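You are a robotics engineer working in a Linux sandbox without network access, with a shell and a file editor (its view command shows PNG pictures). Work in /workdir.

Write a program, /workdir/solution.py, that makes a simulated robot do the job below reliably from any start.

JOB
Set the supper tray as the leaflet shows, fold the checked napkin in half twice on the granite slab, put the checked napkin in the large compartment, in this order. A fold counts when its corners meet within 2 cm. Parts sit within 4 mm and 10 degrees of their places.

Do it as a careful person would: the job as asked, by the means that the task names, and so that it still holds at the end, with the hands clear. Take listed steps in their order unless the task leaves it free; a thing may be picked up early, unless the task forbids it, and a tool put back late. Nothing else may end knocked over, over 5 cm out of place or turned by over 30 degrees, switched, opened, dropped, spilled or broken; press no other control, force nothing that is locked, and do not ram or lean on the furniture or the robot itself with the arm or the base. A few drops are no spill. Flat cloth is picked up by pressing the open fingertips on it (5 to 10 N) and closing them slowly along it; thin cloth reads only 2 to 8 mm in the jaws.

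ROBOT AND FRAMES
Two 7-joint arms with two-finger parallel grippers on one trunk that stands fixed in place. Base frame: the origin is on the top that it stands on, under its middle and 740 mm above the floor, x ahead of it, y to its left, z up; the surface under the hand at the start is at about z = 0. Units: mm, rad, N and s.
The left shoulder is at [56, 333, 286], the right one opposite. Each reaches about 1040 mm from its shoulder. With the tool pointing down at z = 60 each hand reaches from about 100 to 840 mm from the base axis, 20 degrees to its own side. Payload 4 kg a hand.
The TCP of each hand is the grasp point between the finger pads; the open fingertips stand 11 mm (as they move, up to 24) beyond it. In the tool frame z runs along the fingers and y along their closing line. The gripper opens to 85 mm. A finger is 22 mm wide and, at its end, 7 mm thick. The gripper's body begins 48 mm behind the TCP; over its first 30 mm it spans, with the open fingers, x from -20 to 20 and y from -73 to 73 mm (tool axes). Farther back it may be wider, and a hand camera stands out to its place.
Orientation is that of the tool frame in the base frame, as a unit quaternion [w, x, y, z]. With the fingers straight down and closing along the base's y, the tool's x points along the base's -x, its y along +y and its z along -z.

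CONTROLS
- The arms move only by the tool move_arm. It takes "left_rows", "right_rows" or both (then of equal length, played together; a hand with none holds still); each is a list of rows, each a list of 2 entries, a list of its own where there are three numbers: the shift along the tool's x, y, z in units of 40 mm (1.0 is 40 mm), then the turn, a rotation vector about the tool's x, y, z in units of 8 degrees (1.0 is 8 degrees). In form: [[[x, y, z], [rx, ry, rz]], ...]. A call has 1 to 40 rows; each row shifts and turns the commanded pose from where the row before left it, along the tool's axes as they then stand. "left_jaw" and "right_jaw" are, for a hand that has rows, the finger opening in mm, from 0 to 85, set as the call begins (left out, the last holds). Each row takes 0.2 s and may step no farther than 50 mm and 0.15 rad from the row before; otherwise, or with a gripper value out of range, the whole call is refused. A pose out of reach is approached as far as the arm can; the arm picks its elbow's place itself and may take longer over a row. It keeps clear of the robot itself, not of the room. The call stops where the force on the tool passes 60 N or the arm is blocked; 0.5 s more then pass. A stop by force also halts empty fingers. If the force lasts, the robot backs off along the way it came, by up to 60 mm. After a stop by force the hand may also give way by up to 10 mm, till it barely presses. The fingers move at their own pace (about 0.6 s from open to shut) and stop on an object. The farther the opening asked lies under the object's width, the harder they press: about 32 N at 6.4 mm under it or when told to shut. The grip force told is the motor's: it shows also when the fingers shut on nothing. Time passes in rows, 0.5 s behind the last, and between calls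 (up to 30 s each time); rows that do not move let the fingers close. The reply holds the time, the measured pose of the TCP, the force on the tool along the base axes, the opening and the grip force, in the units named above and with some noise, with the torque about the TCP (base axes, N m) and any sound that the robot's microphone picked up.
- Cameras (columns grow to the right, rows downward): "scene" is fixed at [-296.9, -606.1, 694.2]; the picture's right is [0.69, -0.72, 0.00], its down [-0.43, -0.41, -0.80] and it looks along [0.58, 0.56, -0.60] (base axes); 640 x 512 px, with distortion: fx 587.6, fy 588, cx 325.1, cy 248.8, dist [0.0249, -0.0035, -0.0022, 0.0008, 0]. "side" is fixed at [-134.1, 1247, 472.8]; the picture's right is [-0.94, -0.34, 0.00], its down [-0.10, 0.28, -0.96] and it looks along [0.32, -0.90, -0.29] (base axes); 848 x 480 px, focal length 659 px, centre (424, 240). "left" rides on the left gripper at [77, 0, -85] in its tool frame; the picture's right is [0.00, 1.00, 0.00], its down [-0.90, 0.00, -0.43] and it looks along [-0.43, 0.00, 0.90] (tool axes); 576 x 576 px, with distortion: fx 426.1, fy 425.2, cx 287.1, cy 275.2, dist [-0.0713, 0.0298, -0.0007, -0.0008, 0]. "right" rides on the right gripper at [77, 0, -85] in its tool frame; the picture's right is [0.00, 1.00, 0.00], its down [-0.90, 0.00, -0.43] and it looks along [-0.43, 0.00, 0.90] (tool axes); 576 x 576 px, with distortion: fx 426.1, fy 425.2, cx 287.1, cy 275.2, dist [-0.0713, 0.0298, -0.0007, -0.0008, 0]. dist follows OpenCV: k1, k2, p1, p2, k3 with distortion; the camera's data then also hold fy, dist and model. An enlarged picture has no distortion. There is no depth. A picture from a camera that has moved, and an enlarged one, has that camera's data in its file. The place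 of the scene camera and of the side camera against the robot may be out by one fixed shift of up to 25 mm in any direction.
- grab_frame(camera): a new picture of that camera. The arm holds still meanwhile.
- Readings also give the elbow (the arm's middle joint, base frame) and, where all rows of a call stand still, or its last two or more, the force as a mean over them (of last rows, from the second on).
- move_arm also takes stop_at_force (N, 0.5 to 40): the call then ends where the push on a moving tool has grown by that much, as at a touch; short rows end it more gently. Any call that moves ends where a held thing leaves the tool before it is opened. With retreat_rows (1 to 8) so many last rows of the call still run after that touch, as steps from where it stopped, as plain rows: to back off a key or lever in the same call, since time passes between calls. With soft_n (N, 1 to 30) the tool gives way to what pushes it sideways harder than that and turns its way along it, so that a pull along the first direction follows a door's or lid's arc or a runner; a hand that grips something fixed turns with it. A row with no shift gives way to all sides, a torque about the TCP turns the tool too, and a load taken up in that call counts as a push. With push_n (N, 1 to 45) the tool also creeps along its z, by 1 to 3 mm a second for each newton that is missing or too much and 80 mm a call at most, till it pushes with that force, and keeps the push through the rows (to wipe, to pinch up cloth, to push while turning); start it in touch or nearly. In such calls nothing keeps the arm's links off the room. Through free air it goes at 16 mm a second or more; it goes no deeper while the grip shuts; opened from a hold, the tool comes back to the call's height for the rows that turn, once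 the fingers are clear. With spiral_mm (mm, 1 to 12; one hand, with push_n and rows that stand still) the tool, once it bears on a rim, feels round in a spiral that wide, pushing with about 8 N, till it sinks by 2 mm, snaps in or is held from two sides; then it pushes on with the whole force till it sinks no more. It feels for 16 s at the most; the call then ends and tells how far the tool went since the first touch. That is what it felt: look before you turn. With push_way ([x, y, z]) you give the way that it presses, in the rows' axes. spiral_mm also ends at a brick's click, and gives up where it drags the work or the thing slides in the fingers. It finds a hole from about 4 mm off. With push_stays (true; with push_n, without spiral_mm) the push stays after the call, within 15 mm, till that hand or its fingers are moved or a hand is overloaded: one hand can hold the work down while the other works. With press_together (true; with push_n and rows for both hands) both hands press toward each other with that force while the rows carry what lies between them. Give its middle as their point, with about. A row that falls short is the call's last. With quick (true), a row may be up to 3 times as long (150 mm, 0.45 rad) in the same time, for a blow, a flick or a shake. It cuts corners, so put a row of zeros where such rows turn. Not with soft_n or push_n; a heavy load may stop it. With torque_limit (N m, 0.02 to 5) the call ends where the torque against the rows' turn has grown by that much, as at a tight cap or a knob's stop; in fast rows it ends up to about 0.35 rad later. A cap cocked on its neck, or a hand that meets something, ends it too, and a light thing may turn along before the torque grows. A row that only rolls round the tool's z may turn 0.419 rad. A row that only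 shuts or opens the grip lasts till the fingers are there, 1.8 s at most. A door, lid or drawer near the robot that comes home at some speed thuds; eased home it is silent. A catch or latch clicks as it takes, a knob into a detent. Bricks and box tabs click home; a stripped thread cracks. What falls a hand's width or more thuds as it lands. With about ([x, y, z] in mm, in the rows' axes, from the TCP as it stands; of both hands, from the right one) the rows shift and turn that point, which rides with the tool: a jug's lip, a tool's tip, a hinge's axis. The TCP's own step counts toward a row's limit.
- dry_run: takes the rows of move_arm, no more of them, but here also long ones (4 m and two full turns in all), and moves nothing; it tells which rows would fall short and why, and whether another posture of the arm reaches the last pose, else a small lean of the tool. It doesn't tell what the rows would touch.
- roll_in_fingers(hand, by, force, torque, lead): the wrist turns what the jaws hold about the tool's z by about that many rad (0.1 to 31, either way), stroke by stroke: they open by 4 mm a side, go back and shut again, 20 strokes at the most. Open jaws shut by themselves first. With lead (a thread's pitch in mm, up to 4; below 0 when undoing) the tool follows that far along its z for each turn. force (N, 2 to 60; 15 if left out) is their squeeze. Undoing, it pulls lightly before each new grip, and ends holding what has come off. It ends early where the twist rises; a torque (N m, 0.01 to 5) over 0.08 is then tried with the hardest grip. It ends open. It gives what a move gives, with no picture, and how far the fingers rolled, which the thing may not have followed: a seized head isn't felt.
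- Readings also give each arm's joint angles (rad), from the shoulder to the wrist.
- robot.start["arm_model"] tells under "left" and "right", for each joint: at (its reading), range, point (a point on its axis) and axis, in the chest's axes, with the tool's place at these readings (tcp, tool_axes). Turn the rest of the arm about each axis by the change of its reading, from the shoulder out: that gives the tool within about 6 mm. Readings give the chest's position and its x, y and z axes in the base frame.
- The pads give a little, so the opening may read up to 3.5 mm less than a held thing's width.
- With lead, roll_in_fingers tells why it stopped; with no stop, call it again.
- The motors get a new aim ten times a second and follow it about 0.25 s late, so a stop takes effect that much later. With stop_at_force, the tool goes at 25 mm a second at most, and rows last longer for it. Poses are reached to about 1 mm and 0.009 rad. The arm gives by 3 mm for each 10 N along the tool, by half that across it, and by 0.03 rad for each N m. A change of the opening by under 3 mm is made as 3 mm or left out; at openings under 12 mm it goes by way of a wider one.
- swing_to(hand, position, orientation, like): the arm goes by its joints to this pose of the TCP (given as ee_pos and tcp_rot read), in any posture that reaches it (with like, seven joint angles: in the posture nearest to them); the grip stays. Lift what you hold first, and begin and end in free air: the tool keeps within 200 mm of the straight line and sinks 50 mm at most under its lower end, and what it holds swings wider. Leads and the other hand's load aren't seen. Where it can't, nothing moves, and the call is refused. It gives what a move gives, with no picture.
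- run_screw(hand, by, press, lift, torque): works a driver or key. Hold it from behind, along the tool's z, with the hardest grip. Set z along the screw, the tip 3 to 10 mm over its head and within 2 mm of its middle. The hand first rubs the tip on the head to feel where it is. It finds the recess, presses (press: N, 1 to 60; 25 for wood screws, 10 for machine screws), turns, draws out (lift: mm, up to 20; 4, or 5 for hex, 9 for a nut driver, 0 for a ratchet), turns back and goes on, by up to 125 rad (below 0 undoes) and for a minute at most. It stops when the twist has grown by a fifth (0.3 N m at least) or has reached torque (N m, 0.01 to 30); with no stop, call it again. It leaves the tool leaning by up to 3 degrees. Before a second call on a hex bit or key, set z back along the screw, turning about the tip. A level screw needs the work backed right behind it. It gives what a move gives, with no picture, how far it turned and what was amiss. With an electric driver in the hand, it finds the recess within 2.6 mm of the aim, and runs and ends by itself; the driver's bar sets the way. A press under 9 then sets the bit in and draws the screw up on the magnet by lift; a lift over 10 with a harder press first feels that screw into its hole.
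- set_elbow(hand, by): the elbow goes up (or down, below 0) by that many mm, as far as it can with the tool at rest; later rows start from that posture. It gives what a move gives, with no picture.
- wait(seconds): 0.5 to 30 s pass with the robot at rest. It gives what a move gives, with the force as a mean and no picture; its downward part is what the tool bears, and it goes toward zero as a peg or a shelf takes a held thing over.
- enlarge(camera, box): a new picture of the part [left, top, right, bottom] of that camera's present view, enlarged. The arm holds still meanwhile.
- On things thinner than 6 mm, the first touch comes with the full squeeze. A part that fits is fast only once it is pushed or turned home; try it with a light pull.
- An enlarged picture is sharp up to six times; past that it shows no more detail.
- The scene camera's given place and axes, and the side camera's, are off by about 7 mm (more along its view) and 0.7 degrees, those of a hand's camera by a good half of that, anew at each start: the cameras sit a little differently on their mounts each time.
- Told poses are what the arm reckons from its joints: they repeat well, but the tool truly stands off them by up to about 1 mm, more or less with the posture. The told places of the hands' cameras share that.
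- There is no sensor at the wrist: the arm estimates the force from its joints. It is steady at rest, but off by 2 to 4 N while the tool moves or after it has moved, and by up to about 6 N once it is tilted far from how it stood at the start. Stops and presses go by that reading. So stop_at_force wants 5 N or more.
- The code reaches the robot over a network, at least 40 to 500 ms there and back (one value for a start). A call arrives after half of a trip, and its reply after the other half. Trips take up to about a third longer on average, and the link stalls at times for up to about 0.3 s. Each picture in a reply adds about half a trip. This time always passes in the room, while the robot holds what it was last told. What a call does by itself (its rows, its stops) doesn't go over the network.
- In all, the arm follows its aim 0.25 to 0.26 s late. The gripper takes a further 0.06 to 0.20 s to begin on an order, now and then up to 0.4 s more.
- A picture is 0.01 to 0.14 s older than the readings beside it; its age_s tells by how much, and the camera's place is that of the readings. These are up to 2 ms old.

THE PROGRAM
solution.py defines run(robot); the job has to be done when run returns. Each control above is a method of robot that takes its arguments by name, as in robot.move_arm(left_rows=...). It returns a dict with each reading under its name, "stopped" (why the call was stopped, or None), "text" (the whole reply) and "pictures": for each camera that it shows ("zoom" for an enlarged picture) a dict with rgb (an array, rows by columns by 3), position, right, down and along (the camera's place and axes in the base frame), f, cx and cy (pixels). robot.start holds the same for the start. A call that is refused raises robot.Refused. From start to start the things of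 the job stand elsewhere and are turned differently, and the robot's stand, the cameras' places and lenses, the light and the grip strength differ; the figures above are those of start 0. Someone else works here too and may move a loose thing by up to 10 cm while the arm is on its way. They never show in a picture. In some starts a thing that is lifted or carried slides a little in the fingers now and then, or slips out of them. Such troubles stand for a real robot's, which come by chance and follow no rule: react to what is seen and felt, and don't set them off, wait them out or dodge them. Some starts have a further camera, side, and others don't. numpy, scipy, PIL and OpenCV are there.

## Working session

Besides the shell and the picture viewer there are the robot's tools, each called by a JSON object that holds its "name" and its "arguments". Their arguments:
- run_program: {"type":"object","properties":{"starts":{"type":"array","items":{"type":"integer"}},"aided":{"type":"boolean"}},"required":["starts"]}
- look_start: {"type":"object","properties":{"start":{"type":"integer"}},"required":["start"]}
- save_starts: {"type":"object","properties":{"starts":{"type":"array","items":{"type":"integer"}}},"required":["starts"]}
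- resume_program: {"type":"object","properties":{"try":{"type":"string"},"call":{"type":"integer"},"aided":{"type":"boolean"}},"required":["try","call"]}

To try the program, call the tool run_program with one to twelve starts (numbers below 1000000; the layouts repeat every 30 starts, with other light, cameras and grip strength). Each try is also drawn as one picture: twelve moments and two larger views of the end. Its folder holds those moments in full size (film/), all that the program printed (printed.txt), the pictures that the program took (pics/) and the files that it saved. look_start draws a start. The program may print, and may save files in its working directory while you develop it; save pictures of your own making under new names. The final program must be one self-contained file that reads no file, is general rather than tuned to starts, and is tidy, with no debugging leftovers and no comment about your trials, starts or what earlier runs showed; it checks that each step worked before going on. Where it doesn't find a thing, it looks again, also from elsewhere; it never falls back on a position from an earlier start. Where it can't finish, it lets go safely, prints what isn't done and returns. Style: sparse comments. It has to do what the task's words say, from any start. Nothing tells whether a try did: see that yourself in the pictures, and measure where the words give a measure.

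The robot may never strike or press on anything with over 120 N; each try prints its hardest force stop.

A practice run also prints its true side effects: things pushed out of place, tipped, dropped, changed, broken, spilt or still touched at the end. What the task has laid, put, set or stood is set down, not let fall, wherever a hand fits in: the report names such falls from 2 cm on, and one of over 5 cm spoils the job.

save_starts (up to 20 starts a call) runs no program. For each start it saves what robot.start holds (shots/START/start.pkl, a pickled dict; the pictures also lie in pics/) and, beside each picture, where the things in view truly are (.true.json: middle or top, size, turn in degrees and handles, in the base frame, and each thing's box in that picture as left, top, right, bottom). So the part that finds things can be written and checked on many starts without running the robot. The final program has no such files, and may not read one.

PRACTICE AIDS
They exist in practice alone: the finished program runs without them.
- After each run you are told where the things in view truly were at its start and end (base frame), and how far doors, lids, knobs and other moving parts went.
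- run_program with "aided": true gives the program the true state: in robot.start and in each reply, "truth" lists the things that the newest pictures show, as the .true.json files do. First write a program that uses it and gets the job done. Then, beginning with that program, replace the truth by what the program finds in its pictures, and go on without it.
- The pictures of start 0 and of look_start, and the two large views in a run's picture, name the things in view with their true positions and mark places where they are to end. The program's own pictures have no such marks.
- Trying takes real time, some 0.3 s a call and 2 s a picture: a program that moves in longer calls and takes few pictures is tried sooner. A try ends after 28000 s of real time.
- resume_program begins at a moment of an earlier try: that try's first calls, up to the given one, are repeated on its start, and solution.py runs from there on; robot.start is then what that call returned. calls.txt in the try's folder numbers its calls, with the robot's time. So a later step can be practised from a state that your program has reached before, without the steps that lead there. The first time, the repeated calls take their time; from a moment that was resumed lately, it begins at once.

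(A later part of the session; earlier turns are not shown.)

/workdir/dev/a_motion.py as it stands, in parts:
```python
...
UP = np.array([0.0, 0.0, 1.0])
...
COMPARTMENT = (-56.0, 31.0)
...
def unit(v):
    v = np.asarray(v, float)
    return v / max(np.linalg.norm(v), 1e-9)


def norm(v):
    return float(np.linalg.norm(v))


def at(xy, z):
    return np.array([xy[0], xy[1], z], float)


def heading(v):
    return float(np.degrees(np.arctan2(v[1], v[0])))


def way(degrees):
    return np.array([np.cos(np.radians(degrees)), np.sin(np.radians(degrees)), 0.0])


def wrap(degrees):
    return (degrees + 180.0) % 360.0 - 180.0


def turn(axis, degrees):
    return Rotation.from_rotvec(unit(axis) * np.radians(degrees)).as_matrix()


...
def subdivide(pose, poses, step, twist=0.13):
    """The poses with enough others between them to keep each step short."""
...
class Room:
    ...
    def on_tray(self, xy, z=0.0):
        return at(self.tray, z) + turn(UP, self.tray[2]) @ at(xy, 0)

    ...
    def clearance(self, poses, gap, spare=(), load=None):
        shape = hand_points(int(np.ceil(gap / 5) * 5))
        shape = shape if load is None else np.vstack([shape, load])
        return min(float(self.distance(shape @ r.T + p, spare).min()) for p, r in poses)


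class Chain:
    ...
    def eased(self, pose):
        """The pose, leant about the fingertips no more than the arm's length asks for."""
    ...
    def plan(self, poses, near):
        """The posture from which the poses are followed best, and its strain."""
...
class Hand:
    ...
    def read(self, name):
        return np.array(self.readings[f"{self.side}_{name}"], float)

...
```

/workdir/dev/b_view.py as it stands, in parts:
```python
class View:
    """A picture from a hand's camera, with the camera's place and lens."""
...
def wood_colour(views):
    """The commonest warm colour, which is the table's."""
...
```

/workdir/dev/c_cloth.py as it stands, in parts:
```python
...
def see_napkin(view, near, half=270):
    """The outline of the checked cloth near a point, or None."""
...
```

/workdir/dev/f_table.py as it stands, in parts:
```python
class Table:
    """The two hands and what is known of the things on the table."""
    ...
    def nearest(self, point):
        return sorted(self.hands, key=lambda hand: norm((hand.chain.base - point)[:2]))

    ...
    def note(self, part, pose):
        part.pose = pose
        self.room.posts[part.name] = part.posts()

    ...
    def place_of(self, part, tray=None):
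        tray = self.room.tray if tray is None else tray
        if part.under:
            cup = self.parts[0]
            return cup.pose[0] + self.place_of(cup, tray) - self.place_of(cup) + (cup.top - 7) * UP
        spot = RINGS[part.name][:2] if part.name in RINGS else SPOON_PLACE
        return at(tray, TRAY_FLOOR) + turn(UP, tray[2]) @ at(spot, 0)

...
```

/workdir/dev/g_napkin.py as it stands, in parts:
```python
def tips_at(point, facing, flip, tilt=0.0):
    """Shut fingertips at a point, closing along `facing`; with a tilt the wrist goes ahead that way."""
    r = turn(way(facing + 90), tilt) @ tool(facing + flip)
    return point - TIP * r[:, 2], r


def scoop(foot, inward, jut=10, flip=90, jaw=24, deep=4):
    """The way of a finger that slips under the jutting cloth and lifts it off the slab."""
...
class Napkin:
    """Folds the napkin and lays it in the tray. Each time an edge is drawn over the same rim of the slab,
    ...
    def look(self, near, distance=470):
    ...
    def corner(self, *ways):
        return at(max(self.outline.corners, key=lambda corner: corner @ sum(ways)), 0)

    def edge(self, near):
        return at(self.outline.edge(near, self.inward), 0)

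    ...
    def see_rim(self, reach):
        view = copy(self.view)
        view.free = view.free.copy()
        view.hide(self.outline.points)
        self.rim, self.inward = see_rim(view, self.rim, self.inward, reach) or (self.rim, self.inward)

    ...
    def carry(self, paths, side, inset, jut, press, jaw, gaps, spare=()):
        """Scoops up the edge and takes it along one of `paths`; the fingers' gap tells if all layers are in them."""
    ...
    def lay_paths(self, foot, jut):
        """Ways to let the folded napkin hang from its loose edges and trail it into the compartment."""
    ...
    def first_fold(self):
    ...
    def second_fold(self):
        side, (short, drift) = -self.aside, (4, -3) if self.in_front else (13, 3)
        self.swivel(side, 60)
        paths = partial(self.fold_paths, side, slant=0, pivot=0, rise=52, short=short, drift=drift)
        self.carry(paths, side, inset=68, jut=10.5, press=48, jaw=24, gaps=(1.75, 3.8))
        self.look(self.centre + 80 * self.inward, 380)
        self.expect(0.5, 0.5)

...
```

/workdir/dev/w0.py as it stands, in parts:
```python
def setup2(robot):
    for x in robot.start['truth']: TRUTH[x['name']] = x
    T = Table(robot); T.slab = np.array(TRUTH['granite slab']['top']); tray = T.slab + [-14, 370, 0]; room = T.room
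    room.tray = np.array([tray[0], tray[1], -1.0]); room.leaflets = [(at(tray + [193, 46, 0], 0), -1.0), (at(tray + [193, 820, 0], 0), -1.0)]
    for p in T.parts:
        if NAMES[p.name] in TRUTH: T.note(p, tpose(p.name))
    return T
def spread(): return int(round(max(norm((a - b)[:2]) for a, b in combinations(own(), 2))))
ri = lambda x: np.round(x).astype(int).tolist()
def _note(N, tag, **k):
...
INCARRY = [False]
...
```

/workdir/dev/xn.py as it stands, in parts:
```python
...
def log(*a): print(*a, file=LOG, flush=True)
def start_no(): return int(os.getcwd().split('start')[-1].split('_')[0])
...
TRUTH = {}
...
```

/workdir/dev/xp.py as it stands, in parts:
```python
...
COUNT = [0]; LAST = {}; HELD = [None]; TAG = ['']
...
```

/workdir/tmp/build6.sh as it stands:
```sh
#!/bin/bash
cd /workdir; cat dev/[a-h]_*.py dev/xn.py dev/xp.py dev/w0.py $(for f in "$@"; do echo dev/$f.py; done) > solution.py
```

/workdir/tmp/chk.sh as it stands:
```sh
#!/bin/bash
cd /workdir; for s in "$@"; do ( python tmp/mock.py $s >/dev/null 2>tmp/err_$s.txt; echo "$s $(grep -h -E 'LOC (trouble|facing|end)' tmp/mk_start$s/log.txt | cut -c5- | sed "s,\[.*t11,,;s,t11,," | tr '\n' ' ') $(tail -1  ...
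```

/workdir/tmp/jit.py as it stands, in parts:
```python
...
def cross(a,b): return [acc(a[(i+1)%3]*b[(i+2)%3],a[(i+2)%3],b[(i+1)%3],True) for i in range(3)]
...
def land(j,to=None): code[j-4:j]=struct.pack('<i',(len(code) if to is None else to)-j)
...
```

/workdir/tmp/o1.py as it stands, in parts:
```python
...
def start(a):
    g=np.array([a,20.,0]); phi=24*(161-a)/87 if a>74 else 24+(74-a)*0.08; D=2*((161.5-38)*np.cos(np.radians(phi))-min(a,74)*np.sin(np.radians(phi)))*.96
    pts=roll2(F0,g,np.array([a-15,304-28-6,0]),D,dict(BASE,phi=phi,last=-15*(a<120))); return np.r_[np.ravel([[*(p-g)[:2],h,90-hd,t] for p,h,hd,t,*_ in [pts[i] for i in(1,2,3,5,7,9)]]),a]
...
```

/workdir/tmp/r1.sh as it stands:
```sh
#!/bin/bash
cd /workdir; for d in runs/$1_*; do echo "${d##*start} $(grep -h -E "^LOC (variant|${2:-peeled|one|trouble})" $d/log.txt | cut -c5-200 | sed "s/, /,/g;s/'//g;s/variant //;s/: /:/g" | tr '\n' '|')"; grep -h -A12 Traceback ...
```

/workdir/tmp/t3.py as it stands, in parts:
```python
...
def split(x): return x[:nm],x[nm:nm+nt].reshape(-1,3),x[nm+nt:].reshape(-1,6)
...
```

```bash
cd /workdir; cat > tmp/off.py <<'EOF'
"""offline helpers: rebuild a Table from a shot and recorded pictures"""
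import pickle,sys,os,json,glob,importlib.util,numpy as np,cv2
np.set_printoptions(precision=1,suppress=True,linewidth=200)
src=''.join(open(f).read() for f in sorted(glob.glob('/workdir/dev/[a-h]_*.py')))
open('/workdir/tmp/sol_cur.py','w').write(src)
spec=importlib.util.spec_from_file_location('sol','/workdir/tmp/sol_cur.py'); S=importlib.util.module_from_spec(spec); spec.loader.exec_module(S)
NAMES = dict(cup='soup cup', cover='soup cup cover', dish='relish dish', salt='salt pot', pepper='pepper pot', spoon='beech soup spoon')
class R:
    class Refused(Exception): pass
    def __init__(s,n): s.start=pickle.load(open('/workdir/shots/%d/start.pkl'%(n%30),'rb'))
def truth(n): return {t['name']:t for c in ('right','left','scene','side') if os.path.exists('/workdir/shots/%d/pics/000_%s.true.json'%(n%30,c)) for t in json.load(open('/workdir/shots/%d/pics/000_%s.true.json'%(n%30,c)))['things']}
def table(n,placed=0):
    T=S.Table(R(n)); t=truth(n); T.slab=np.array(t['granite slab']['top']); tray=T.slab+[-14,370,0]; room=T.room
    room.tray=np.array([tray[0],tray[1],-1.0]); room.leaflets=[(S.at(tray+[193,46,0],0),-1.0),(S.at(tray+[193,820,0],0),-1.0)]
    T.hands=T.nearest(room.on_tray((0,100)))
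    for i,p in enumerate(T.parts):
        if i<placed: T.note(p,(T.place_of(p),S.turn(S.UP,-1))); p.placed=True
        elif NAMES[p.name] in t: x=t[NAMES[p.name]]; T.note(p,(S.at(x['centre'],0),S.turn(S.UP,x['yaw']+90)))
    return T
def view(path,hand):
    d=json.load(open(path[:-4]+'.json')); d['rgb']=cv2.imread(path)[...,::-1]; return S.View(d,hand)
def pics(d): return sorted([p for p in glob.glob(d+'/pics/*.png') if '/000_' not in p],key=lambda p:int(p.split('/')[-1].split('_')[0]))
EOF
cat > tmp/u1.py <<'EOF'
from off import *
for n in (100053,100264,100355):
    T=table(n,6); N=S.Napkin(T); H=N.hand=T.nearest(T.slab)[0]; P=pics('/workdir/runs/052_start%d'%n)
    H.wood=S.wood_colour([view(p,H) for p in P[3:6]])
    N.view=view(P[-1],H); N.level=11.5; N.outline=S.see_napkin(N.view,np.array([236,-658,11.5])); N.inward,N.aside=S.way(-1),S.way(89); N.rim=S.at(T.slab,0)-193*N.inward; N.see_rim(6)
    c,o=N.corner(-N.inward,N.aside),N.corner(-N.inward,-N.aside); g=N.edge(c+58*S.unit(o-c)); jut=(N.rim-g)@N.inward
    print(n,N.outline.size,N.outline.yaw,g,jut)
    for cost,path in N.lay_paths(g+jut*N.inward,jut):
        print(round(cost,2),[round(T.room.clearance([p],40,('table','clutter','tray'))) for p in path],[round(H.chain.plan(path[:i+1],H.joints)[1],2) for i in range(len(path))])
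EOF
cd tmp; python u1.py
```

```text
100053 [156.8 158.3] 88.49256896972656 [ 159.5 -626.4    0. ] 15.472224244682582
0.23 [128, 128, 128, 128, 129, 129, 146, 202, 217, 167, 132, 90, 60, 23, 12, 10] [0.0, 0.0, 0.0, 0.0, 0.0, 0.0, 0.26, 1.4, 1.4, 1.4, 1.4, 1.4, 1.4, 1.4, 1.4, 1.4]
0.23 [194, 194, 194, 194, 194, 194, 194, 242, 254, 101, 101, 90, 60, 58, 58, 58] [0.0, 0.0, 0.0, 0.0, 0.0, 0.0, 0.0, 0.01, 0.01, 0.16, 0.16, 0.16, 0.6, 0.87, 1.08, 1.08]
0.22 [128, 128, 128, 128, 129, 129, 146, 202, 217, 145, 140, 125, 92, 52, 19, 2] [0.0, 0.0, 0.0, 0.0, 0.0, 0.0, 0.26, 1.4, 1.4, 1.4, 1.4, 1.4, 1.4, 1.4, 1.4, 1.4]
0.22 [194, 194, 194, 194, 194, 194, 194, 242, 254, 172, 140, 129, 68, 49, 19, 2] [0.0, 0.0, 0.0, 0.0, 0.0, 0.0, 0.0, 0.01, 0.01, 0.07, 0.07, 0.07, 0.07, 0.59, 0.69, 0.69]
100264 [165.2 160.1] 87.01853942871094 [ 153.8 -627.3    0. ] 23.533492877874618
0.22 [129, 129, 129, 129, 130, 130, 148, 205, 220, 162, 132, 95, 60, 23, 12, 10] [0.0, 0.0, 0.0, 0.0, 0.0, 0.0, 0.3, 1.04, 1.04, 1.04, 1.04, 1.04, 1.04, 1.04, 1.04, 1.04]
0.22 [195, 195, 195, 195, 195, 195, 195, 245, 257, 96, 96, 95, 61, 64, 63, 63] [0.0, 0.0, 0.0, 0.0, 0.0, 0.0, 0.0, 0.01, 0.01, 0.15, 0.15, 0.15, 0.53, 0.8, 1.02, 1.02]
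0.22 [129, 129, 129, 129, 130, 130, 148, 205, 220, 150, 135, 124, 92, 52, 19, 4] [0.0, 0.0, 0.0, 0.0, 0.0, 0.0, 0.3, 1.04, 1.04, 1.04, 1.04, 1.04, 1.04, 1.04, 1.04, 1.04]
0.22 [195, 195, 195, 195, 195, 195, 195, 245, 257, 170, 135, 124, 65, 47, 19, 4] [0.0, 0.0, 0.0, 0.0, 0.0, 0.0, 0.0, 0.01, 0.01, 0.07, 0.07, 0.07, 0.07, 0.59, 0.69, 0.69]
100355 [159.6 159.2] 2.0454084873199463 [ 160.1 -634.8    0. ] 16.020026728938532
0.23 [137, 137, 137, 137, 138, 138, 154, 208, 222, 159, 132, 95, 60, 23, 12, 10] [0.0, 0.0, 0.0, 0.0, 0.0, 0.0, 0.24, 1.38, 1.38, 1.38, 1.38, 1.38, 1.38, 1.38, 1.38, 1.38]
0.23 [203, 203, 203, 203, 203, 203, 203, 250, 261, 93, 93, 94, 62, 66, 66, 66] [0.0, 0.0, 0.0, 0.0, 0.0, 0.0, 0.0, 0.04, 0.04, 0.23, 0.23, 0.23, 0.67, 0.95, 1.06, 1.06]
0.22 [137, 137, 137, 137, 138, 138, 154, 208, 222, 153, 133, 121, 92, 52, 20, 4] [0.0, 0.0, 0.0, 0.0, 0.0, 0.0, 0.24, 1.38, 1.38, 1.38, 1.38, 1.38, 1.38, 1.38, 1.38, 1.38]
0.22 [203, 203, 203, 203, 203, 203, 203, 250, 261, 168, 133, 121, 65, 46, 20, 4] [0.0, 0.0, 0.0, 0.0, 0.0, 0.0, 0.0, 0.04, 0.04, 0.04, 0.04, 0.04, 0.04, 0.64, 0.73, 0.73]
```

```bash
cd /workdir; cat dev/z1.py dev/z2.py dev/z3.py dev/z4.py | cut -c1-260; for n in 038 039 040 041 042 043 044 045 046 047 048 049 050; do d=$(ls -d runs/${n}_* | head -1); echo "$n $(ls -d runs/${n}_* | wc -l) $(grep -h '^V = ' $d/solution.py | tail -1 | cut -c1-260)"; done
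```

```text
V = [{}, dict(tilt2=0), dict(a2=20, top2=50, depth=32), dict(a2=45, theta=35), dict(top2=100, theta=35, depth=20), dict(theta=30, tilt2=15, depth=32),
     {}, dict(theta=35, quick=1, step=45), dict(quick=1, step=60, depth=32), dict(ahead=1, quick=1, step=45), dict(ahead=1, quick=1, step=80), dict(ahead=1, quick=1, step=60, h=10)]
def run(robot):
    v = V[(start_no()//30) % 12]; TUNE.update(v); log('LOC variant', v); whole(robot, 1 if 'ahead' in v else 3)
Q = lambda n, **k: dict(quick=1, step=100, n=n, **k)
V = [{}, Q(6), Q(3), Q(2), Q(3), Q(2), Q(6, ahead=1), Q(3, ahead=1), Q(2, ahead=1), Q(2, k=1, last=-8), Q(1, k=0.6, last=-5), Q(2, k=1, last=-8, ahead=1)]
def run(robot):
    v = V[(start_no()//30) % 12]; TUNE.update(v); log('LOC variant', v); whole(robot, 1)
TUNE.update(f=4, kind='v', j2=28, in2=12, e2=0, h3=14)
def state(N, tag, C0):
    C = own()[N.order]; log('LOC', tag, [ri(np.append((c - C[2]) @ N.vw.T, c[2])) for c in C], 'top', int(TRUTH['checked napkin']['top_z']))
def twostep(N, plans, **options):
    (H, path), = plans
    H.travel(path, jaw=36); pinch_up([H], path[1:2], 36); N.note('shut', [H]); C0 = own()[N.order]
    ps = path[2:5 + TUNE['f']]; ps[-1] = raised(ps[-1], -8)
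    H.move(ps, step=25); let_go([H]); state(N, 'part', C0); zoom_at(H, 'scene', at(C0.mean(0), 10), 430)
    K1, K2, K3, K4 = [at(c, 0) for c in own()[N.order]]; u = unit(K4 - K3); v = unit(N.ahead - (N.ahead @ u)*u); piv = K3 - 161.5*v
    ang = wrap(heading(K2 - piv) - heading(K4 - piv)); R = turn(UP, ang); u2, v2 = R @ u, R @ v; j, a2 = TUNE['j2'], TUNE['in2']
    out, off = dict(v=(v2, -a2*u2 - j/2*v2), u=(u2, -a2*v2 - j/2*u2), d=(unit(u2 + v2), -(j/2 + 4)*unit(u2 + v2)))[TUNE['kind']]
    g = K2 + off; end = K4 + R.T @ (off - (j/2 - 2)*out) + TUNE['e2']*v
    def P(s):
        base = piv + turn(UP, -ang*s) @ (g - piv); return base + s*(end - (piv + R.T @ (g - piv)))
    marks = [(0, 50), (0, 0), (0.05, TUNE['h3']), (0.33, TUNE['h3']), (0.66, TUNE['h3']), (1, 10)]
    paths = [[H.chain.eased(tips_at(at(P(s), CLOTH + z), heading(out) - ang*s, flip, 0)) for s, z in marks] for flip in (90, -90)]
    best = H.easiest([(0, p) for p in paths], j, LOW)
    if not best: log('LOC trouble reach'); return
    W = best[1]; H.travel(W, jaw=j); pinch_up([H], W[1:2], j); state(N, 'shut-b %.1f' % H.gap, C0)
    H.move(W[2:], step=20); state(N, 'held-b', C0); zoom_at(H, 'scene', at(C0.mean(0), 10), 430); let_go([H])
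Napkin.carry_over = twostep
V = [dict(f=3), dict(f=4), dict(f=3, kind='u'), dict(f=4, kind='u'), dict(f=4, kind='d', j2=34), dict(f=2, kind='d', j2=34)]
def run(robot):
    v = V[(start_no()//30) % 6]; TUNE.update(v); log('LOC variant', v); whole(robot, 1)
TUNE.update(p=0, phi=24, h=20, tilt=38, tend=30, last=-15, n=6, k=2, short=.96, hend=12, pause=0, roll=0, rise=45, jaw=36, eu=-12, ev=0, over=0)
def state(N, tag):
    C = own()[N.order]; u = unit(at(C[3] - C[2], 0)); v = unit(N.ahead - (N.ahead @ u)*u)
    log('LOC', tag, [ri([(c - C[2]) @ u, (c - C[2]) @ v + 323, c[2]]) for c in C[:2]], 'top', int(TRUTH['checked napkin']['top_z']))
def plan_single(self, hand, ahead, aside):
    T = TUNE
    start, target = self.corner(-aside, -ahead), self.corner(-aside, ahead)
    aside = unit(self.corner(aside, -ahead) - start + self.corner(aside, ahead) - target)
    sign = np.sign(np.cross(ahead, aside)[2]); ahead = sign*np.cross(aside, UP)
    a, phi, h, jaw = T['a'], T['phi'], T['h'], T['jaw']
    grip = self.edge(start + a*aside, ahead) + jaw/2*ahead; m = (grip - start) @ ahead
    end = target + (a + T['eu'])*aside + (T['ev'] - 1 - jaw - m)*ahead - grip
    def far(f): return 2*((end @ ahead)/2*np.cos(np.radians(f)) + (T['p'] - a)*np.sin(np.radians(f)))
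    n = lambda f: way(heading(ahead) + sign*f)
    rise, tilt = T['rise'], T['tilt']
    marks = [(0*UP, 50, 0, 0, 0), (0*UP, 0, 0, 0, 0), (0.3*rise*n(0), .6*rise, .3*T['k']*phi, .6*min(tilt, 38), 0), (.9*rise*n(phi/2), rise, .7*T['k']*phi, min(tilt, 38), 0), (far(phi)*T['short']*n(phi), h + 10, T['k']*phi, tilt, T['roll'])]
    for s in np.arange(1, T['n'] + 1)/T['n']:
        f = phi*(1 - s)
        marks.append((far(f)*(T['short'] + s*(1 - T['short']))*n(f) + s*(end - far(0)*ahead), h if s < 1 else min(h, T['hend']), T['k']*f + s*T['last'], min(tilt, T['tend'] + 45*(1 - s)), T['roll']))
    if T['over']:
        d, z, y, t, r = marks[-1]; marks[-1:] = [(d - T['over']*aside, z, y - T['over']/4, t, r), marks[-1]]
    def pose(d, z, yaw, t, r, flip):
        f = heading(ahead) + sign*yaw; R = turn(way(f + 90), t) @ tool(f + flip); R = turn(way(f), -sign*r) @ R
        return hand.chain.eased((at(grip + d, CLOTH + z) - TIP*R[:, 2], R))
    paths = [[pose(*mk, flip) for mk in marks] for flip in (90, -90)]
    best = hand.easiest([(0.2*(path[0][1][:, 0] @ aside > 0), path) for path in paths], 36, LOW)
    if best: log('LOC tilts', [int(np.degrees(np.arccos(-p[1][2, 2]))) for p in best[1][3:]])
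    return best and [(hand, best[1])]
def carry(N, plans, **options):
    (H, path), = plans
    for x in H.robot.start['truth']: TRUTH.setdefault(x['name'], x)
    C = own(); v = N.ahead; o = sorted(range(4), key=lambda i: C[i] @ v); w = unit(at(path[1][0] - C.mean(0), 0)); w = unit(w - (w @ v)*v)
    N.order = sorted(o[:2], key=lambda i: -C[i] @ w) + sorted(o[2:], key=lambda i: -C[i] @ w); N.vw = np.array([v, -w])
    H.travel(path, jaw=TUNE['jaw']); pinch_up([H], path[1:2], TUNE['jaw']); N.note('shut', [H])
    H.move(path[2:5], **options); state(N, 'peeled')
    if TUNE['pause']:
        for p in path[5:]: H.move([p], **options)
    else: H.move(path[5:], **options)
    state(N, 'swung'); let_go([H])
Napkin.plan_single = plan_single; Napkin.carry_over = carry
def run(robot):
    v = V[(start_no()//30) % 12]; TUNE.update(v); log('LOC variant', v)
    if TRUTH0(robot)[1] < -700 and not TUNE.get('flfr'): TUNE['ahead'] = 1
    whole(robot, 1)
def TRUTH0(robot): return next(x['top'] for x in robot.start['truth'] if x['name'] == 'granite slab')
038 1 V = [{}, dict(tilt2=0), dict(a2=20, top2=50, depth=32), dict(a2=45, theta=35), dict(top2=100, theta=35, depth=20), dict(theta=30, tilt2=15, depth=32),
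039 12 V = [dict(mode='scoop'), dict(depth=40), dict(depth=36, still=1), dict(mode='edge', depth=36, spare=10), dict(mode='scoop', jut=25, deep=10, tend=25), dict(mode='edge', depth=30, spare=16, still=1),
040 12 V = [{}, Q(6), Q(3), Q(2), Q(3), Q(2), Q(6, ahead=1), Q(3, ahead=1), Q(2, ahead=1), Q(2, k=1, last=-8), Q(1, k=0.6, last=-5), Q(2, k=1, last=-8, ahead=1)]
041 2 
042 6 V = [dict(f=3), dict(f=4), dict(f=3, kind='u'), dict(f=4, kind='u'), dict(f=4, kind='d', j2=34), dict(f=2, kind='d', j2=34)]
043 12 V = [{}, dict(p=50, phi=26), dict(p=74, phi=30), dict(p=100, phi=30), dict(p=140, phi=35), dict(h=10), dict(p=74, phi=30, h=10), dict(tilt=55, tend=50, h=14),
044 12 V = [D(100, 36, 14), D(100, 36, 10), D(120, 38, 14), D(120, 38, 10), D(140, 40, 14, k=1.5), D(140, 40, 12, tilt=26, tend=26), D(161, 45, 14, k=1.5, tilt=24, tend=24), D(140, 35, 12), D(120, 36, 12, a=84), D(120, 36, 12, n=18), D(120, 36, 12, k=1.3), D(120, 36,
045 12 V = [{}, dict(a=62)]
046 12 V = [dict(g2=0.33, edge=3, back2=40, last=0, eu=-8), dict(g2=0.33, edge=4, sign=-1, back2=40), dict(g2=0.22, edge=3, sign=-1, back2=40, last=0)]
047 12 V = [dict(), dict(a=45, phi=32), dict(a=75)]
048 12 V = [dict(), dict(a=45, phi=32), dict(a=75)]
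049 12 V = [dict(), dict(a2=80, phi2=0, phi=29), dict(a2=52, phi2=28, last=5)]
050 12 V = [dict(a2=68), dict(a2=60), dict(a2=68, rise2=38, h2=12)]
```

```bash
cd /workdir; d=$(ls -d runs/046_* | head -1); grep -n "def put_away" -A32 $d/solution.py | cut -c1-200; for n in 039 046; do bash tmp/r1.sh $n 'two|end|held3' | cut -c1-330; done
```

```text
1589:    def put_away(self):
1590-        """Takes the folded napkin by its last fold, lets it hang and trails it into the compartment."""
1591-        box, hand = self.room.on_tray(COMPARTMENT), self.table.nearest(self.table.slab)[0]
1592-        rim, inward = self.rim(self.onward)
1593-        centre, loose = at(self.outline.centre, 0), self.onward if TUNE['edge'] == 3 else self.ahead
1594-        spin = wrap(heading(-inward) - self.outline.yaw - 90 * np.round(wrap(heading(loose) - self.outline.yaw) / 90))
1595-        shift = ((rim - centre) @ inward + 95) * inward
1596-        self.drag(hand, centre, shift, [way(self.outline.yaw), way(self.outline.yaw + 90)], [spin] + [spin - 360 * np.sign(spin)] * bool(abs(spin) > 135))
1597-        self.look(hand, centre + shift, 400, CLOTH + 2)
1598-        self.note('c-turned', [], yaw=round(wrap(4 * (self.outline.yaw - heading(inward))) / 4, 1))
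1599-        grip, inward, jut = self.draw_over(hand, inward, TUNE['jut'], CLOTH + 2)
1600-        self.note('c-drawn', [], jut=round(float(jut), 1))
1601-        options = []
1602-        for facing, flip in product(self.room.tray[2] + np.array([90, 0, -90, 180]), (90, -90)):
1603-            end, back = box + TUNE['land'] * way(facing), -way(facing)
1604-            path = self.scoop(grip, inward, jut, -flip, TUNE['jaw3'], TUNE['deep'])
1605-            path += [hand.chain.eased(tips_at(at(grip + far * inward, z), heading(-inward), flip, tilt))
1606-                     for far, z, tilt in ((15, 60, 35), (45, 120, 20), (90, 195, 0))]
1607-            path += [hand.chain.eased(tips_at(at(end + far * back, z), facing, flip, tilt))
1608-                     for far, z, tilt in ((190, 190, 9), (150, 148, 15), (70, 62, 30), (25, 32, 25), (0, 14, TUNE['tend']))]
1609-            if min(norm((p - hand.chain.base)[:2]) for p, _ in subdivide(path[7], path[8:], 40)) > 190:
1610-                options.append((abs(wrap(facing - heading(-inward))) / 400, path, facing))
1611-        best = hand.easiest(options, TUNE['jaw3'], LOW + ("tray",))
1612-        if best is None:
1613-            raise Trouble("the compartment is out of reach")
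1614-        path = best[1]
1615-        hand.travel(path, jaw=TUNE['jaw3'])
1616-        hand.move(path[1:2], step=15, settle=1)
1617-        hand.move(path[2:5], step=3)
1618-        hand.stay(jaw=0)
1619-        self.note('c-shut', [hand], facing=round(best[2]))
1620-        hand.move(path[5:8], step=25)
1621-        self.note('c-up', [hand])
8640 {mode:scoop}|two  K1 [-8,-6] K2 [-4,-3] K4 [-4,-9] sp 10 top 35 |
8672 {depth:40}|two  K1 [-11,-5] K2 [-12,5] K4 [-10,3] sp 13 top 31 |
8707 {depth:36,still:1}|two  K1 [-14,-2] K2 [-8,-6] K4 [-7,-5] sp 14 top 27 |
8743 {mode:edge,depth:36,spare:10}|two  K1 [-14,-4] K2 [-13,-7] K4 [-8,-10] sp 15 top 30 |
8760 {mode:scoop,jut:25,deep:10,tend:25}|two  K1 [-12,-4] K2 [0,-9] K4 [0,-10] sp 13 top 31 |
8792 {mode:edge,depth:30,spare:16,still:1}|two  K1 [-10,-5] K2 [-8,-2] K4 [-4,-6] sp 11 top 31 |
8821 {mode:scoop}|
8853 {depth:40}|
8903 {depth:36,still:1}|two  K1 [-5,-4] K2 [0,7] K4 [-9,6] sp 12 top 36 |
8911 {mode:edge,depth:36,spare:10}|
8943 {mode:scoop,jut:25,deep:10,tend:25}|
8971 {depth:26,still:1}|
11160 0 {g2:0.33,edge:3,back2:40,last:0,eu:-8}|
11161 1 {g2:0.33,edge:3,back2:40,last:0,eu:-8}|two  K1 [1,4] K2 [-2,12] K4 [-1,9] sp 12 top 39 |
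11163 3 {g2:0.33,edge:3,back2:40,last:0,eu:-8}|
11183 23 {g2:0.33,edge:3,back2:40,last:0,eu:-8}|
11192 2 {g2:0.33,edge:4,sign:-1,back2:40}|two  K1 [5,-4] K2 [9,-2] K4 [0,-6] sp 10 top 37 |
11194 4 {g2:0.33,edge:4,sign:-1,back2:40}|two  K1 [-4,4] K2 [-6,1] K4 [-9,2] sp 9 top 28 |
11196 6 {g2:0.33,edge:4,sign:-1,back2:40}|two  K1 [10,-3] K2 [2,-5] K4 [50,-215] sp 220 top 43 |
11197 7 {g2:0.33,edge:4,sign:-1,back2:40}|two  K1 [0,-1] K2 [3,-3] K4 [-8,-3] sp 11 top 36 |
11225 5 {g2:0.22,edge:3,sign:-1,back2:40,last:0}|
11229 9 {g2:0.22,edge:3,sign:-1,back2:40,last:0}|two  K1 [2,1] K2 [-9,-7] K4 [23,-274] sp 275 top 40 |
11232 12 {g2:0.22,edge:3,sign:-1,back2:40,last:0}|two  K1 [-4,1] K2 [-7,-12] K4 [35,-244] sp 248 top 42 |
11233 13 {g2:0.22,edge:3,sign:-1,back2:40,last:0}|two  K1 [5,-4] K2 [4,-6] K4 [-5,-14] sp 15 top 38 |
```

```bash
cd /workdir; for n in 038 039; do for d in runs/${n}_*; do echo "${d##*start} $(grep -h -E "^LOC (c-|laid|end|put|placed)" $d/log.txt | cut -c5-110 | tr '\n' '|')"; done; done | cut -c1-420; d=$(ls -d runs/039_* | head -1); grep -n "def put_away" -A14 $d/solution.py | cut -c1-200; grep -l "def put_away" runs/0[0-3]*/solution.py | cut -c6-8 | uniq | tr '\n' ' '
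```

```text
8280 c-shut [10.4] K1 [-10, -6] K2 [-6, -1] K4 [-5, -12] sp 13 top 31 {'facing': -91}|c-held [2.1] K1 [-34, -69] K2 [-49, -61] K4 [39, -9] sp 102 top 59 |c-end  K1 [-31, -72] K2 [-46, -62] K4 [36, -5] sp 100 top 59 {'off': [17, 9], 'size': [163, 123]}|
8640 c-drawn  K1 [-8, -6] K2 [-4, -3] K4 [-5, -9] sp 10 top 32 {'jut': 17.0}|c-shut [10.9] K1 [-8, -7] K2 [-4, -4] K4 [-4, -9] sp 11 top 42 {'facing': -91}|c-up [10.4] K1 [-15, 61] K2 [-25, 64] K4 [-2, 50] sp 69 top 216 |c-held [7.7] K1 [-90, -93] K2 [-178, -14] K4 [-30, -1] sp 179 top 65 |c-end  K1 [-100, -85] K2 [-189, -14] K4 [-32, 5] sp 190 top 65 {'off': [6, 6], 'size': [155, 155]}|
8672 c-shut [3.2] K1 [-11, -5] K2 [-12, 1] K4 [-9, -13] sp 16 top 37 {'facing': -91}|c-up [2.9] K1 [20, 40] K2 [5, 40] K4 [18, 45] sp 48 top 187 |c-held [2.9] K1 [5, -8] K2 [1, -7] K4 [9, -23] sp 25 top 39 |c-end  K1 [5, -7] K2 [1, -6] K4 [9, -23] sp 25 top 38 {'off': [7, 14], 'size': [159, 153]}|
8707 c-shut [11.2] K1 [-14, -2] K2 [-7, -7] K4 [-7, -10] sp 14 top 43 {'facing': -91}|c-up [1.9] K1 [6, 54] K2 [3, 57] K4 [3, 65] sp 65 top 188 |c-held [3.1] K1 [36, 17] K2 [28, 16] K4 [27, -17] sp 40 top 40 |c-end  K1 [35, 17] K2 [27, 16] K4 [28, -15] sp 39 top 34 {'off': [9, 17], 'size': [168, 143]}|
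8743 c-shut [2.1] K1 [-18, -5] K2 [-27, -11] K4 [-18, -11] sp 29 top 39 {'facing': 89}|c-up [2.1] K1 [-19, -4] K2 [-28, -99] K4 [-20, -119] sp 120 top 194 |c-held [2.1] K1 [-14, 5] K2 [-21, 245] K4 [-10, 245] sp 246 top 39 |c-end  K1 [-14, 5] K2 [-14, 255] K4 [-4, 255] sp 256 top 27 {'off': [1, -81], 'size': [278, 156]}|
8760 c-drawn  K1 [-12, -4] K2 [-1, -9] K4 [0, -10] sp 13 top 24 {'jut': 23.5}|c-shut [3.9] K1 [-12, -3] K2 [0, -9] K4 [1, -10] sp 15 top 49 {'facing': -91}|c-up [3.9] K1 [-16, 10] K2 [-7, 8] K4 [-3, 20] sp 20 top 226 |c-held [5.3] K1 [-9, -8] K2 [4, -14] K4 [4, -16] sp 16 top 43 |c-end  K1 [-10, -9] K2 [4, -15] K4 [4, -16] sp 16 top 36 {'off': [-4, -37], 'size': [160, 149]}|
8792 c-shut [2.9] K1 [-13, -6] K2 [-22, -9] K4 [-10, -11] sp 24 top 35 {'facing': -1}|c-up [2.5] K1 [-14, -5] K2 [-23, -77] K4 [-9, -85] sp 85 top 199 |c-held [2.5] K1 [-22, 21] K2 [-269, 168] K4 [-249, 178] sp 318 top 46 |c-end  K1 [-33, 11] K2 [-273, 162] K4 [-261, 166] sp 319 top 49 {'off': [-55, -42], 'size': [257, 118]}|
8821 
8853 
8903 c-shut [7.1] K1 [-5, -4] K2 [0, 7] K4 [-9, 4] sp 12 top 37 {'facing': 89}|c-up [2.4] K1 [-8, 12] K2 [8, 60] K4 [-1, 54] sp 61 top 190 |c-held [2.8] K1 [-1, 7] K2 [-12, -15] K4 [-17, -9] sp 25 top 38 |c-end  K1 [-1, 7] K2 [-12, -15] K4 [-17, -9] sp 25 top 34 {'off': [3, -5], 'size': [160, 157]}|
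8911 
8943 
8971 
1566:    def put_away(self):
1567-        """Takes the folded napkin by its last fold, lets it hang and trails it into the compartment."""
1568-        box, inward, depth, mode = self.room.on_tray(COMPARTMENT), self.onward, TUNE['depth'], TUNE['mode']
1569-        inward = {'edge': -inward, 'side': -self.ahead}.get(mode, inward)
1570-        jaw, length = depth + TUNE['spare'], 160 - depth
1571-        hands = self.table.nearest((box + self.outline.centre) / 2)
1572-        if mode == 'scoop':
1573-            hands = self.table.nearest(self.table.slab)[:1]
1574-            grip, inward, jut = self.draw_over(hands[0], inward, TUNE['jut'], CLOTH + 2)
1575-            self.note('c-drawn', [], jut=round(float(jut), 1))
1576-            jaw, depth, length = 40, 15, 145
1577-        else:
1578-            grip = self.edge(self.outline.centre, inward) + (depth - jaw / 2) * inward
1579-        for hand in hands:
1580-            options = []
037 038 039 
```

```bash
cd /workdir; cat > dev/w2.py <<'EOF'
TUNE = dict(jut=12, deep=6, jaw=40, inset=80, press=55, tend=20, land=50, L=0, zend=14)
LAND = [((190, 190, 0), (150, 148, 0), (80, 72, 5), (40, 40, 12), (12, 22, 18)),
        ((190, 170, 10), (145, 130, 15), (75, 66, 20), (35, 36, 20), (12, 22, 20)),
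        ((150, 190, 0), (125, 135, 0), (75, 80, 5), (35, 45, 12), (10, 22, 18))]
def lay2(self, box, facings, foot, jut):
    chain, inward, options = self.hand.chain, self.inward, []
    offset = (foot - self.centre) @ np.cross(UP, -inward); land = LAND[TUNE['L']]
    for facing, flip in product(facings, (90, -90)):
        end = box + TUNE['land'] * way(facing) + offset * way(facing + 90)
        lift = [chain.eased(tips_at(at(foot + far * inward, z), heading(-inward), flip, tilt)) for far, z, tilt in ((15, 60, 35), (45, 120, 20), (90, 195, 0), (110, 230, 0))]
        down = [chain.eased(tips_at(at(end - far * way(facing), z + box[2]), facing, flip, tilt)) for far, z, tilt in ((land[0][0], 230, 0), *land, (0, TUNE['zend'], TUNE['tend']))]
        if min(norm((p - chain.base)[:2]) for p, _ in subdivide(lift[-1], down, 40)) > 190:
            options.append((abs(wrap(facing - heading(-inward))) / 400, scoop(foot, inward, jut, -flip, TUNE['jaw'], TUNE['deep']) + lift + down))
    if INCARRY[0] and TUNE.get('noted') != COUNT[0]: _note(self, 'drawn', jut=round(float(jut), 1))
    return options
def transport(N, box, facings):
    N.carry(partial(lay2, N, box, facings), N.aside, inset=TUNE['inset'], jut=TUNE['jut'], press=TUNE['press'], jaw=TUNE['jaw'], gaps=(1, 9), spare=('tray',))
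    N.look(box, 330); _note(N, 'laid', off=ri((at(TRUTH['checked napkin']['centre'], 0) - box)[:2]), size=ri(N.outline.size))
def run(robot):
    T = setup2(robot); N = Napkin(T); n = start_no()//30; log('LOC variant', start_no() % 30); base = dict(TUNE)
    try:
        N.first_fold(); N.second_fold()
        for i in range(3):
            TUNE.update(base); TUNE.update(V[(n + i) % len(V)]); log('LOC variant', V[(n + i) % len(V)])
            box = at(N.centre, 2); box += (125 - (box - N.rim) @ N.inward)*N.inward
            if i < 2: transport(N, box, [heading(-N.inward)])
            else: transport(N, N.room.on_tray(COMPARTMENT), N.room.tray[2] + np.array([90, 0, -90]))
            if spread() > 45 and not os.environ.get('MOCK'): return
    except Trouble as e: log('LOC trouble', e)
V = [dict(), dict(jut=17, deep=12, land=42), dict(jut=9, deep=3, jaw=48, L=2), dict(L=1)]
EOF
cat > tmp/tr.py <<'EOF'
import sys, glob, re
for d in sorted(glob.glob(f'/workdir/runs/{sys.argv[1]}_*')):
    out = ''
    for l in open(d + '/log.txt'):
        if not l.startswith('LOC'): continue
        l = l[4:].strip().replace(', ', ',').replace("'", '').replace(': ', ':'); w = l.split()
        if w[0] == 'variant': out += ('\n   ' if '{' in l else d[-5:] + ' ') + w[1] + ' '
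        elif w[0] in ('one', 'two'): out += l.split(' {')[0] + ' | '
        elif w[0] == 'shut': out += 'g' + w[1] + ' '
        elif w[0] == 'facing': out += 'f' + w[1] + ' '
        elif w[0] in ('drawn', 'laid', 'end'): out += l.replace('size:', '').replace('drawn ', '') + ' '
        elif w[0] in ('trouble', 'dbg', 'stopped'): out += l[:int(sys.argv[2]) if len(sys.argv) > 2 else 60] + ' '
    print(out)
    for l in open(d + '/printed.txt'):
        if 'Error' in l: print('   ', l.strip())
EOF
bash tmp/build6.sh w2; sed -i "s/LOC (trouble|facing|end)/LOC (trouble|facing)/" tmp/chk.sh; MOCK=1 bash tmp/chk.sh 1 3 23 0 2 13 7 6 | cut -c1-200; python -c "print([13320+30*i+l for i,l in enumerate([1,3,23,0,2,13,7,6,4,11,8,5])])"
```

```text
3 facing 179 facing 179 facing -91  
1 facing 179 facing 179 facing -91  
0 facing -91 facing -91 facing -91  
23 facing -91 facing -91 facing -1  
2 facing -91 facing -91 facing -91  
13 facing -91 facing -91 facing -91  
7 facing -91 facing -91 facing -90  
6 facing 179 facing 179 facing -91  
[13321, 13353, 13403, 13410, 13442, 13483, 13507, 13536, 13564, 13601, 13628, 13655]
```

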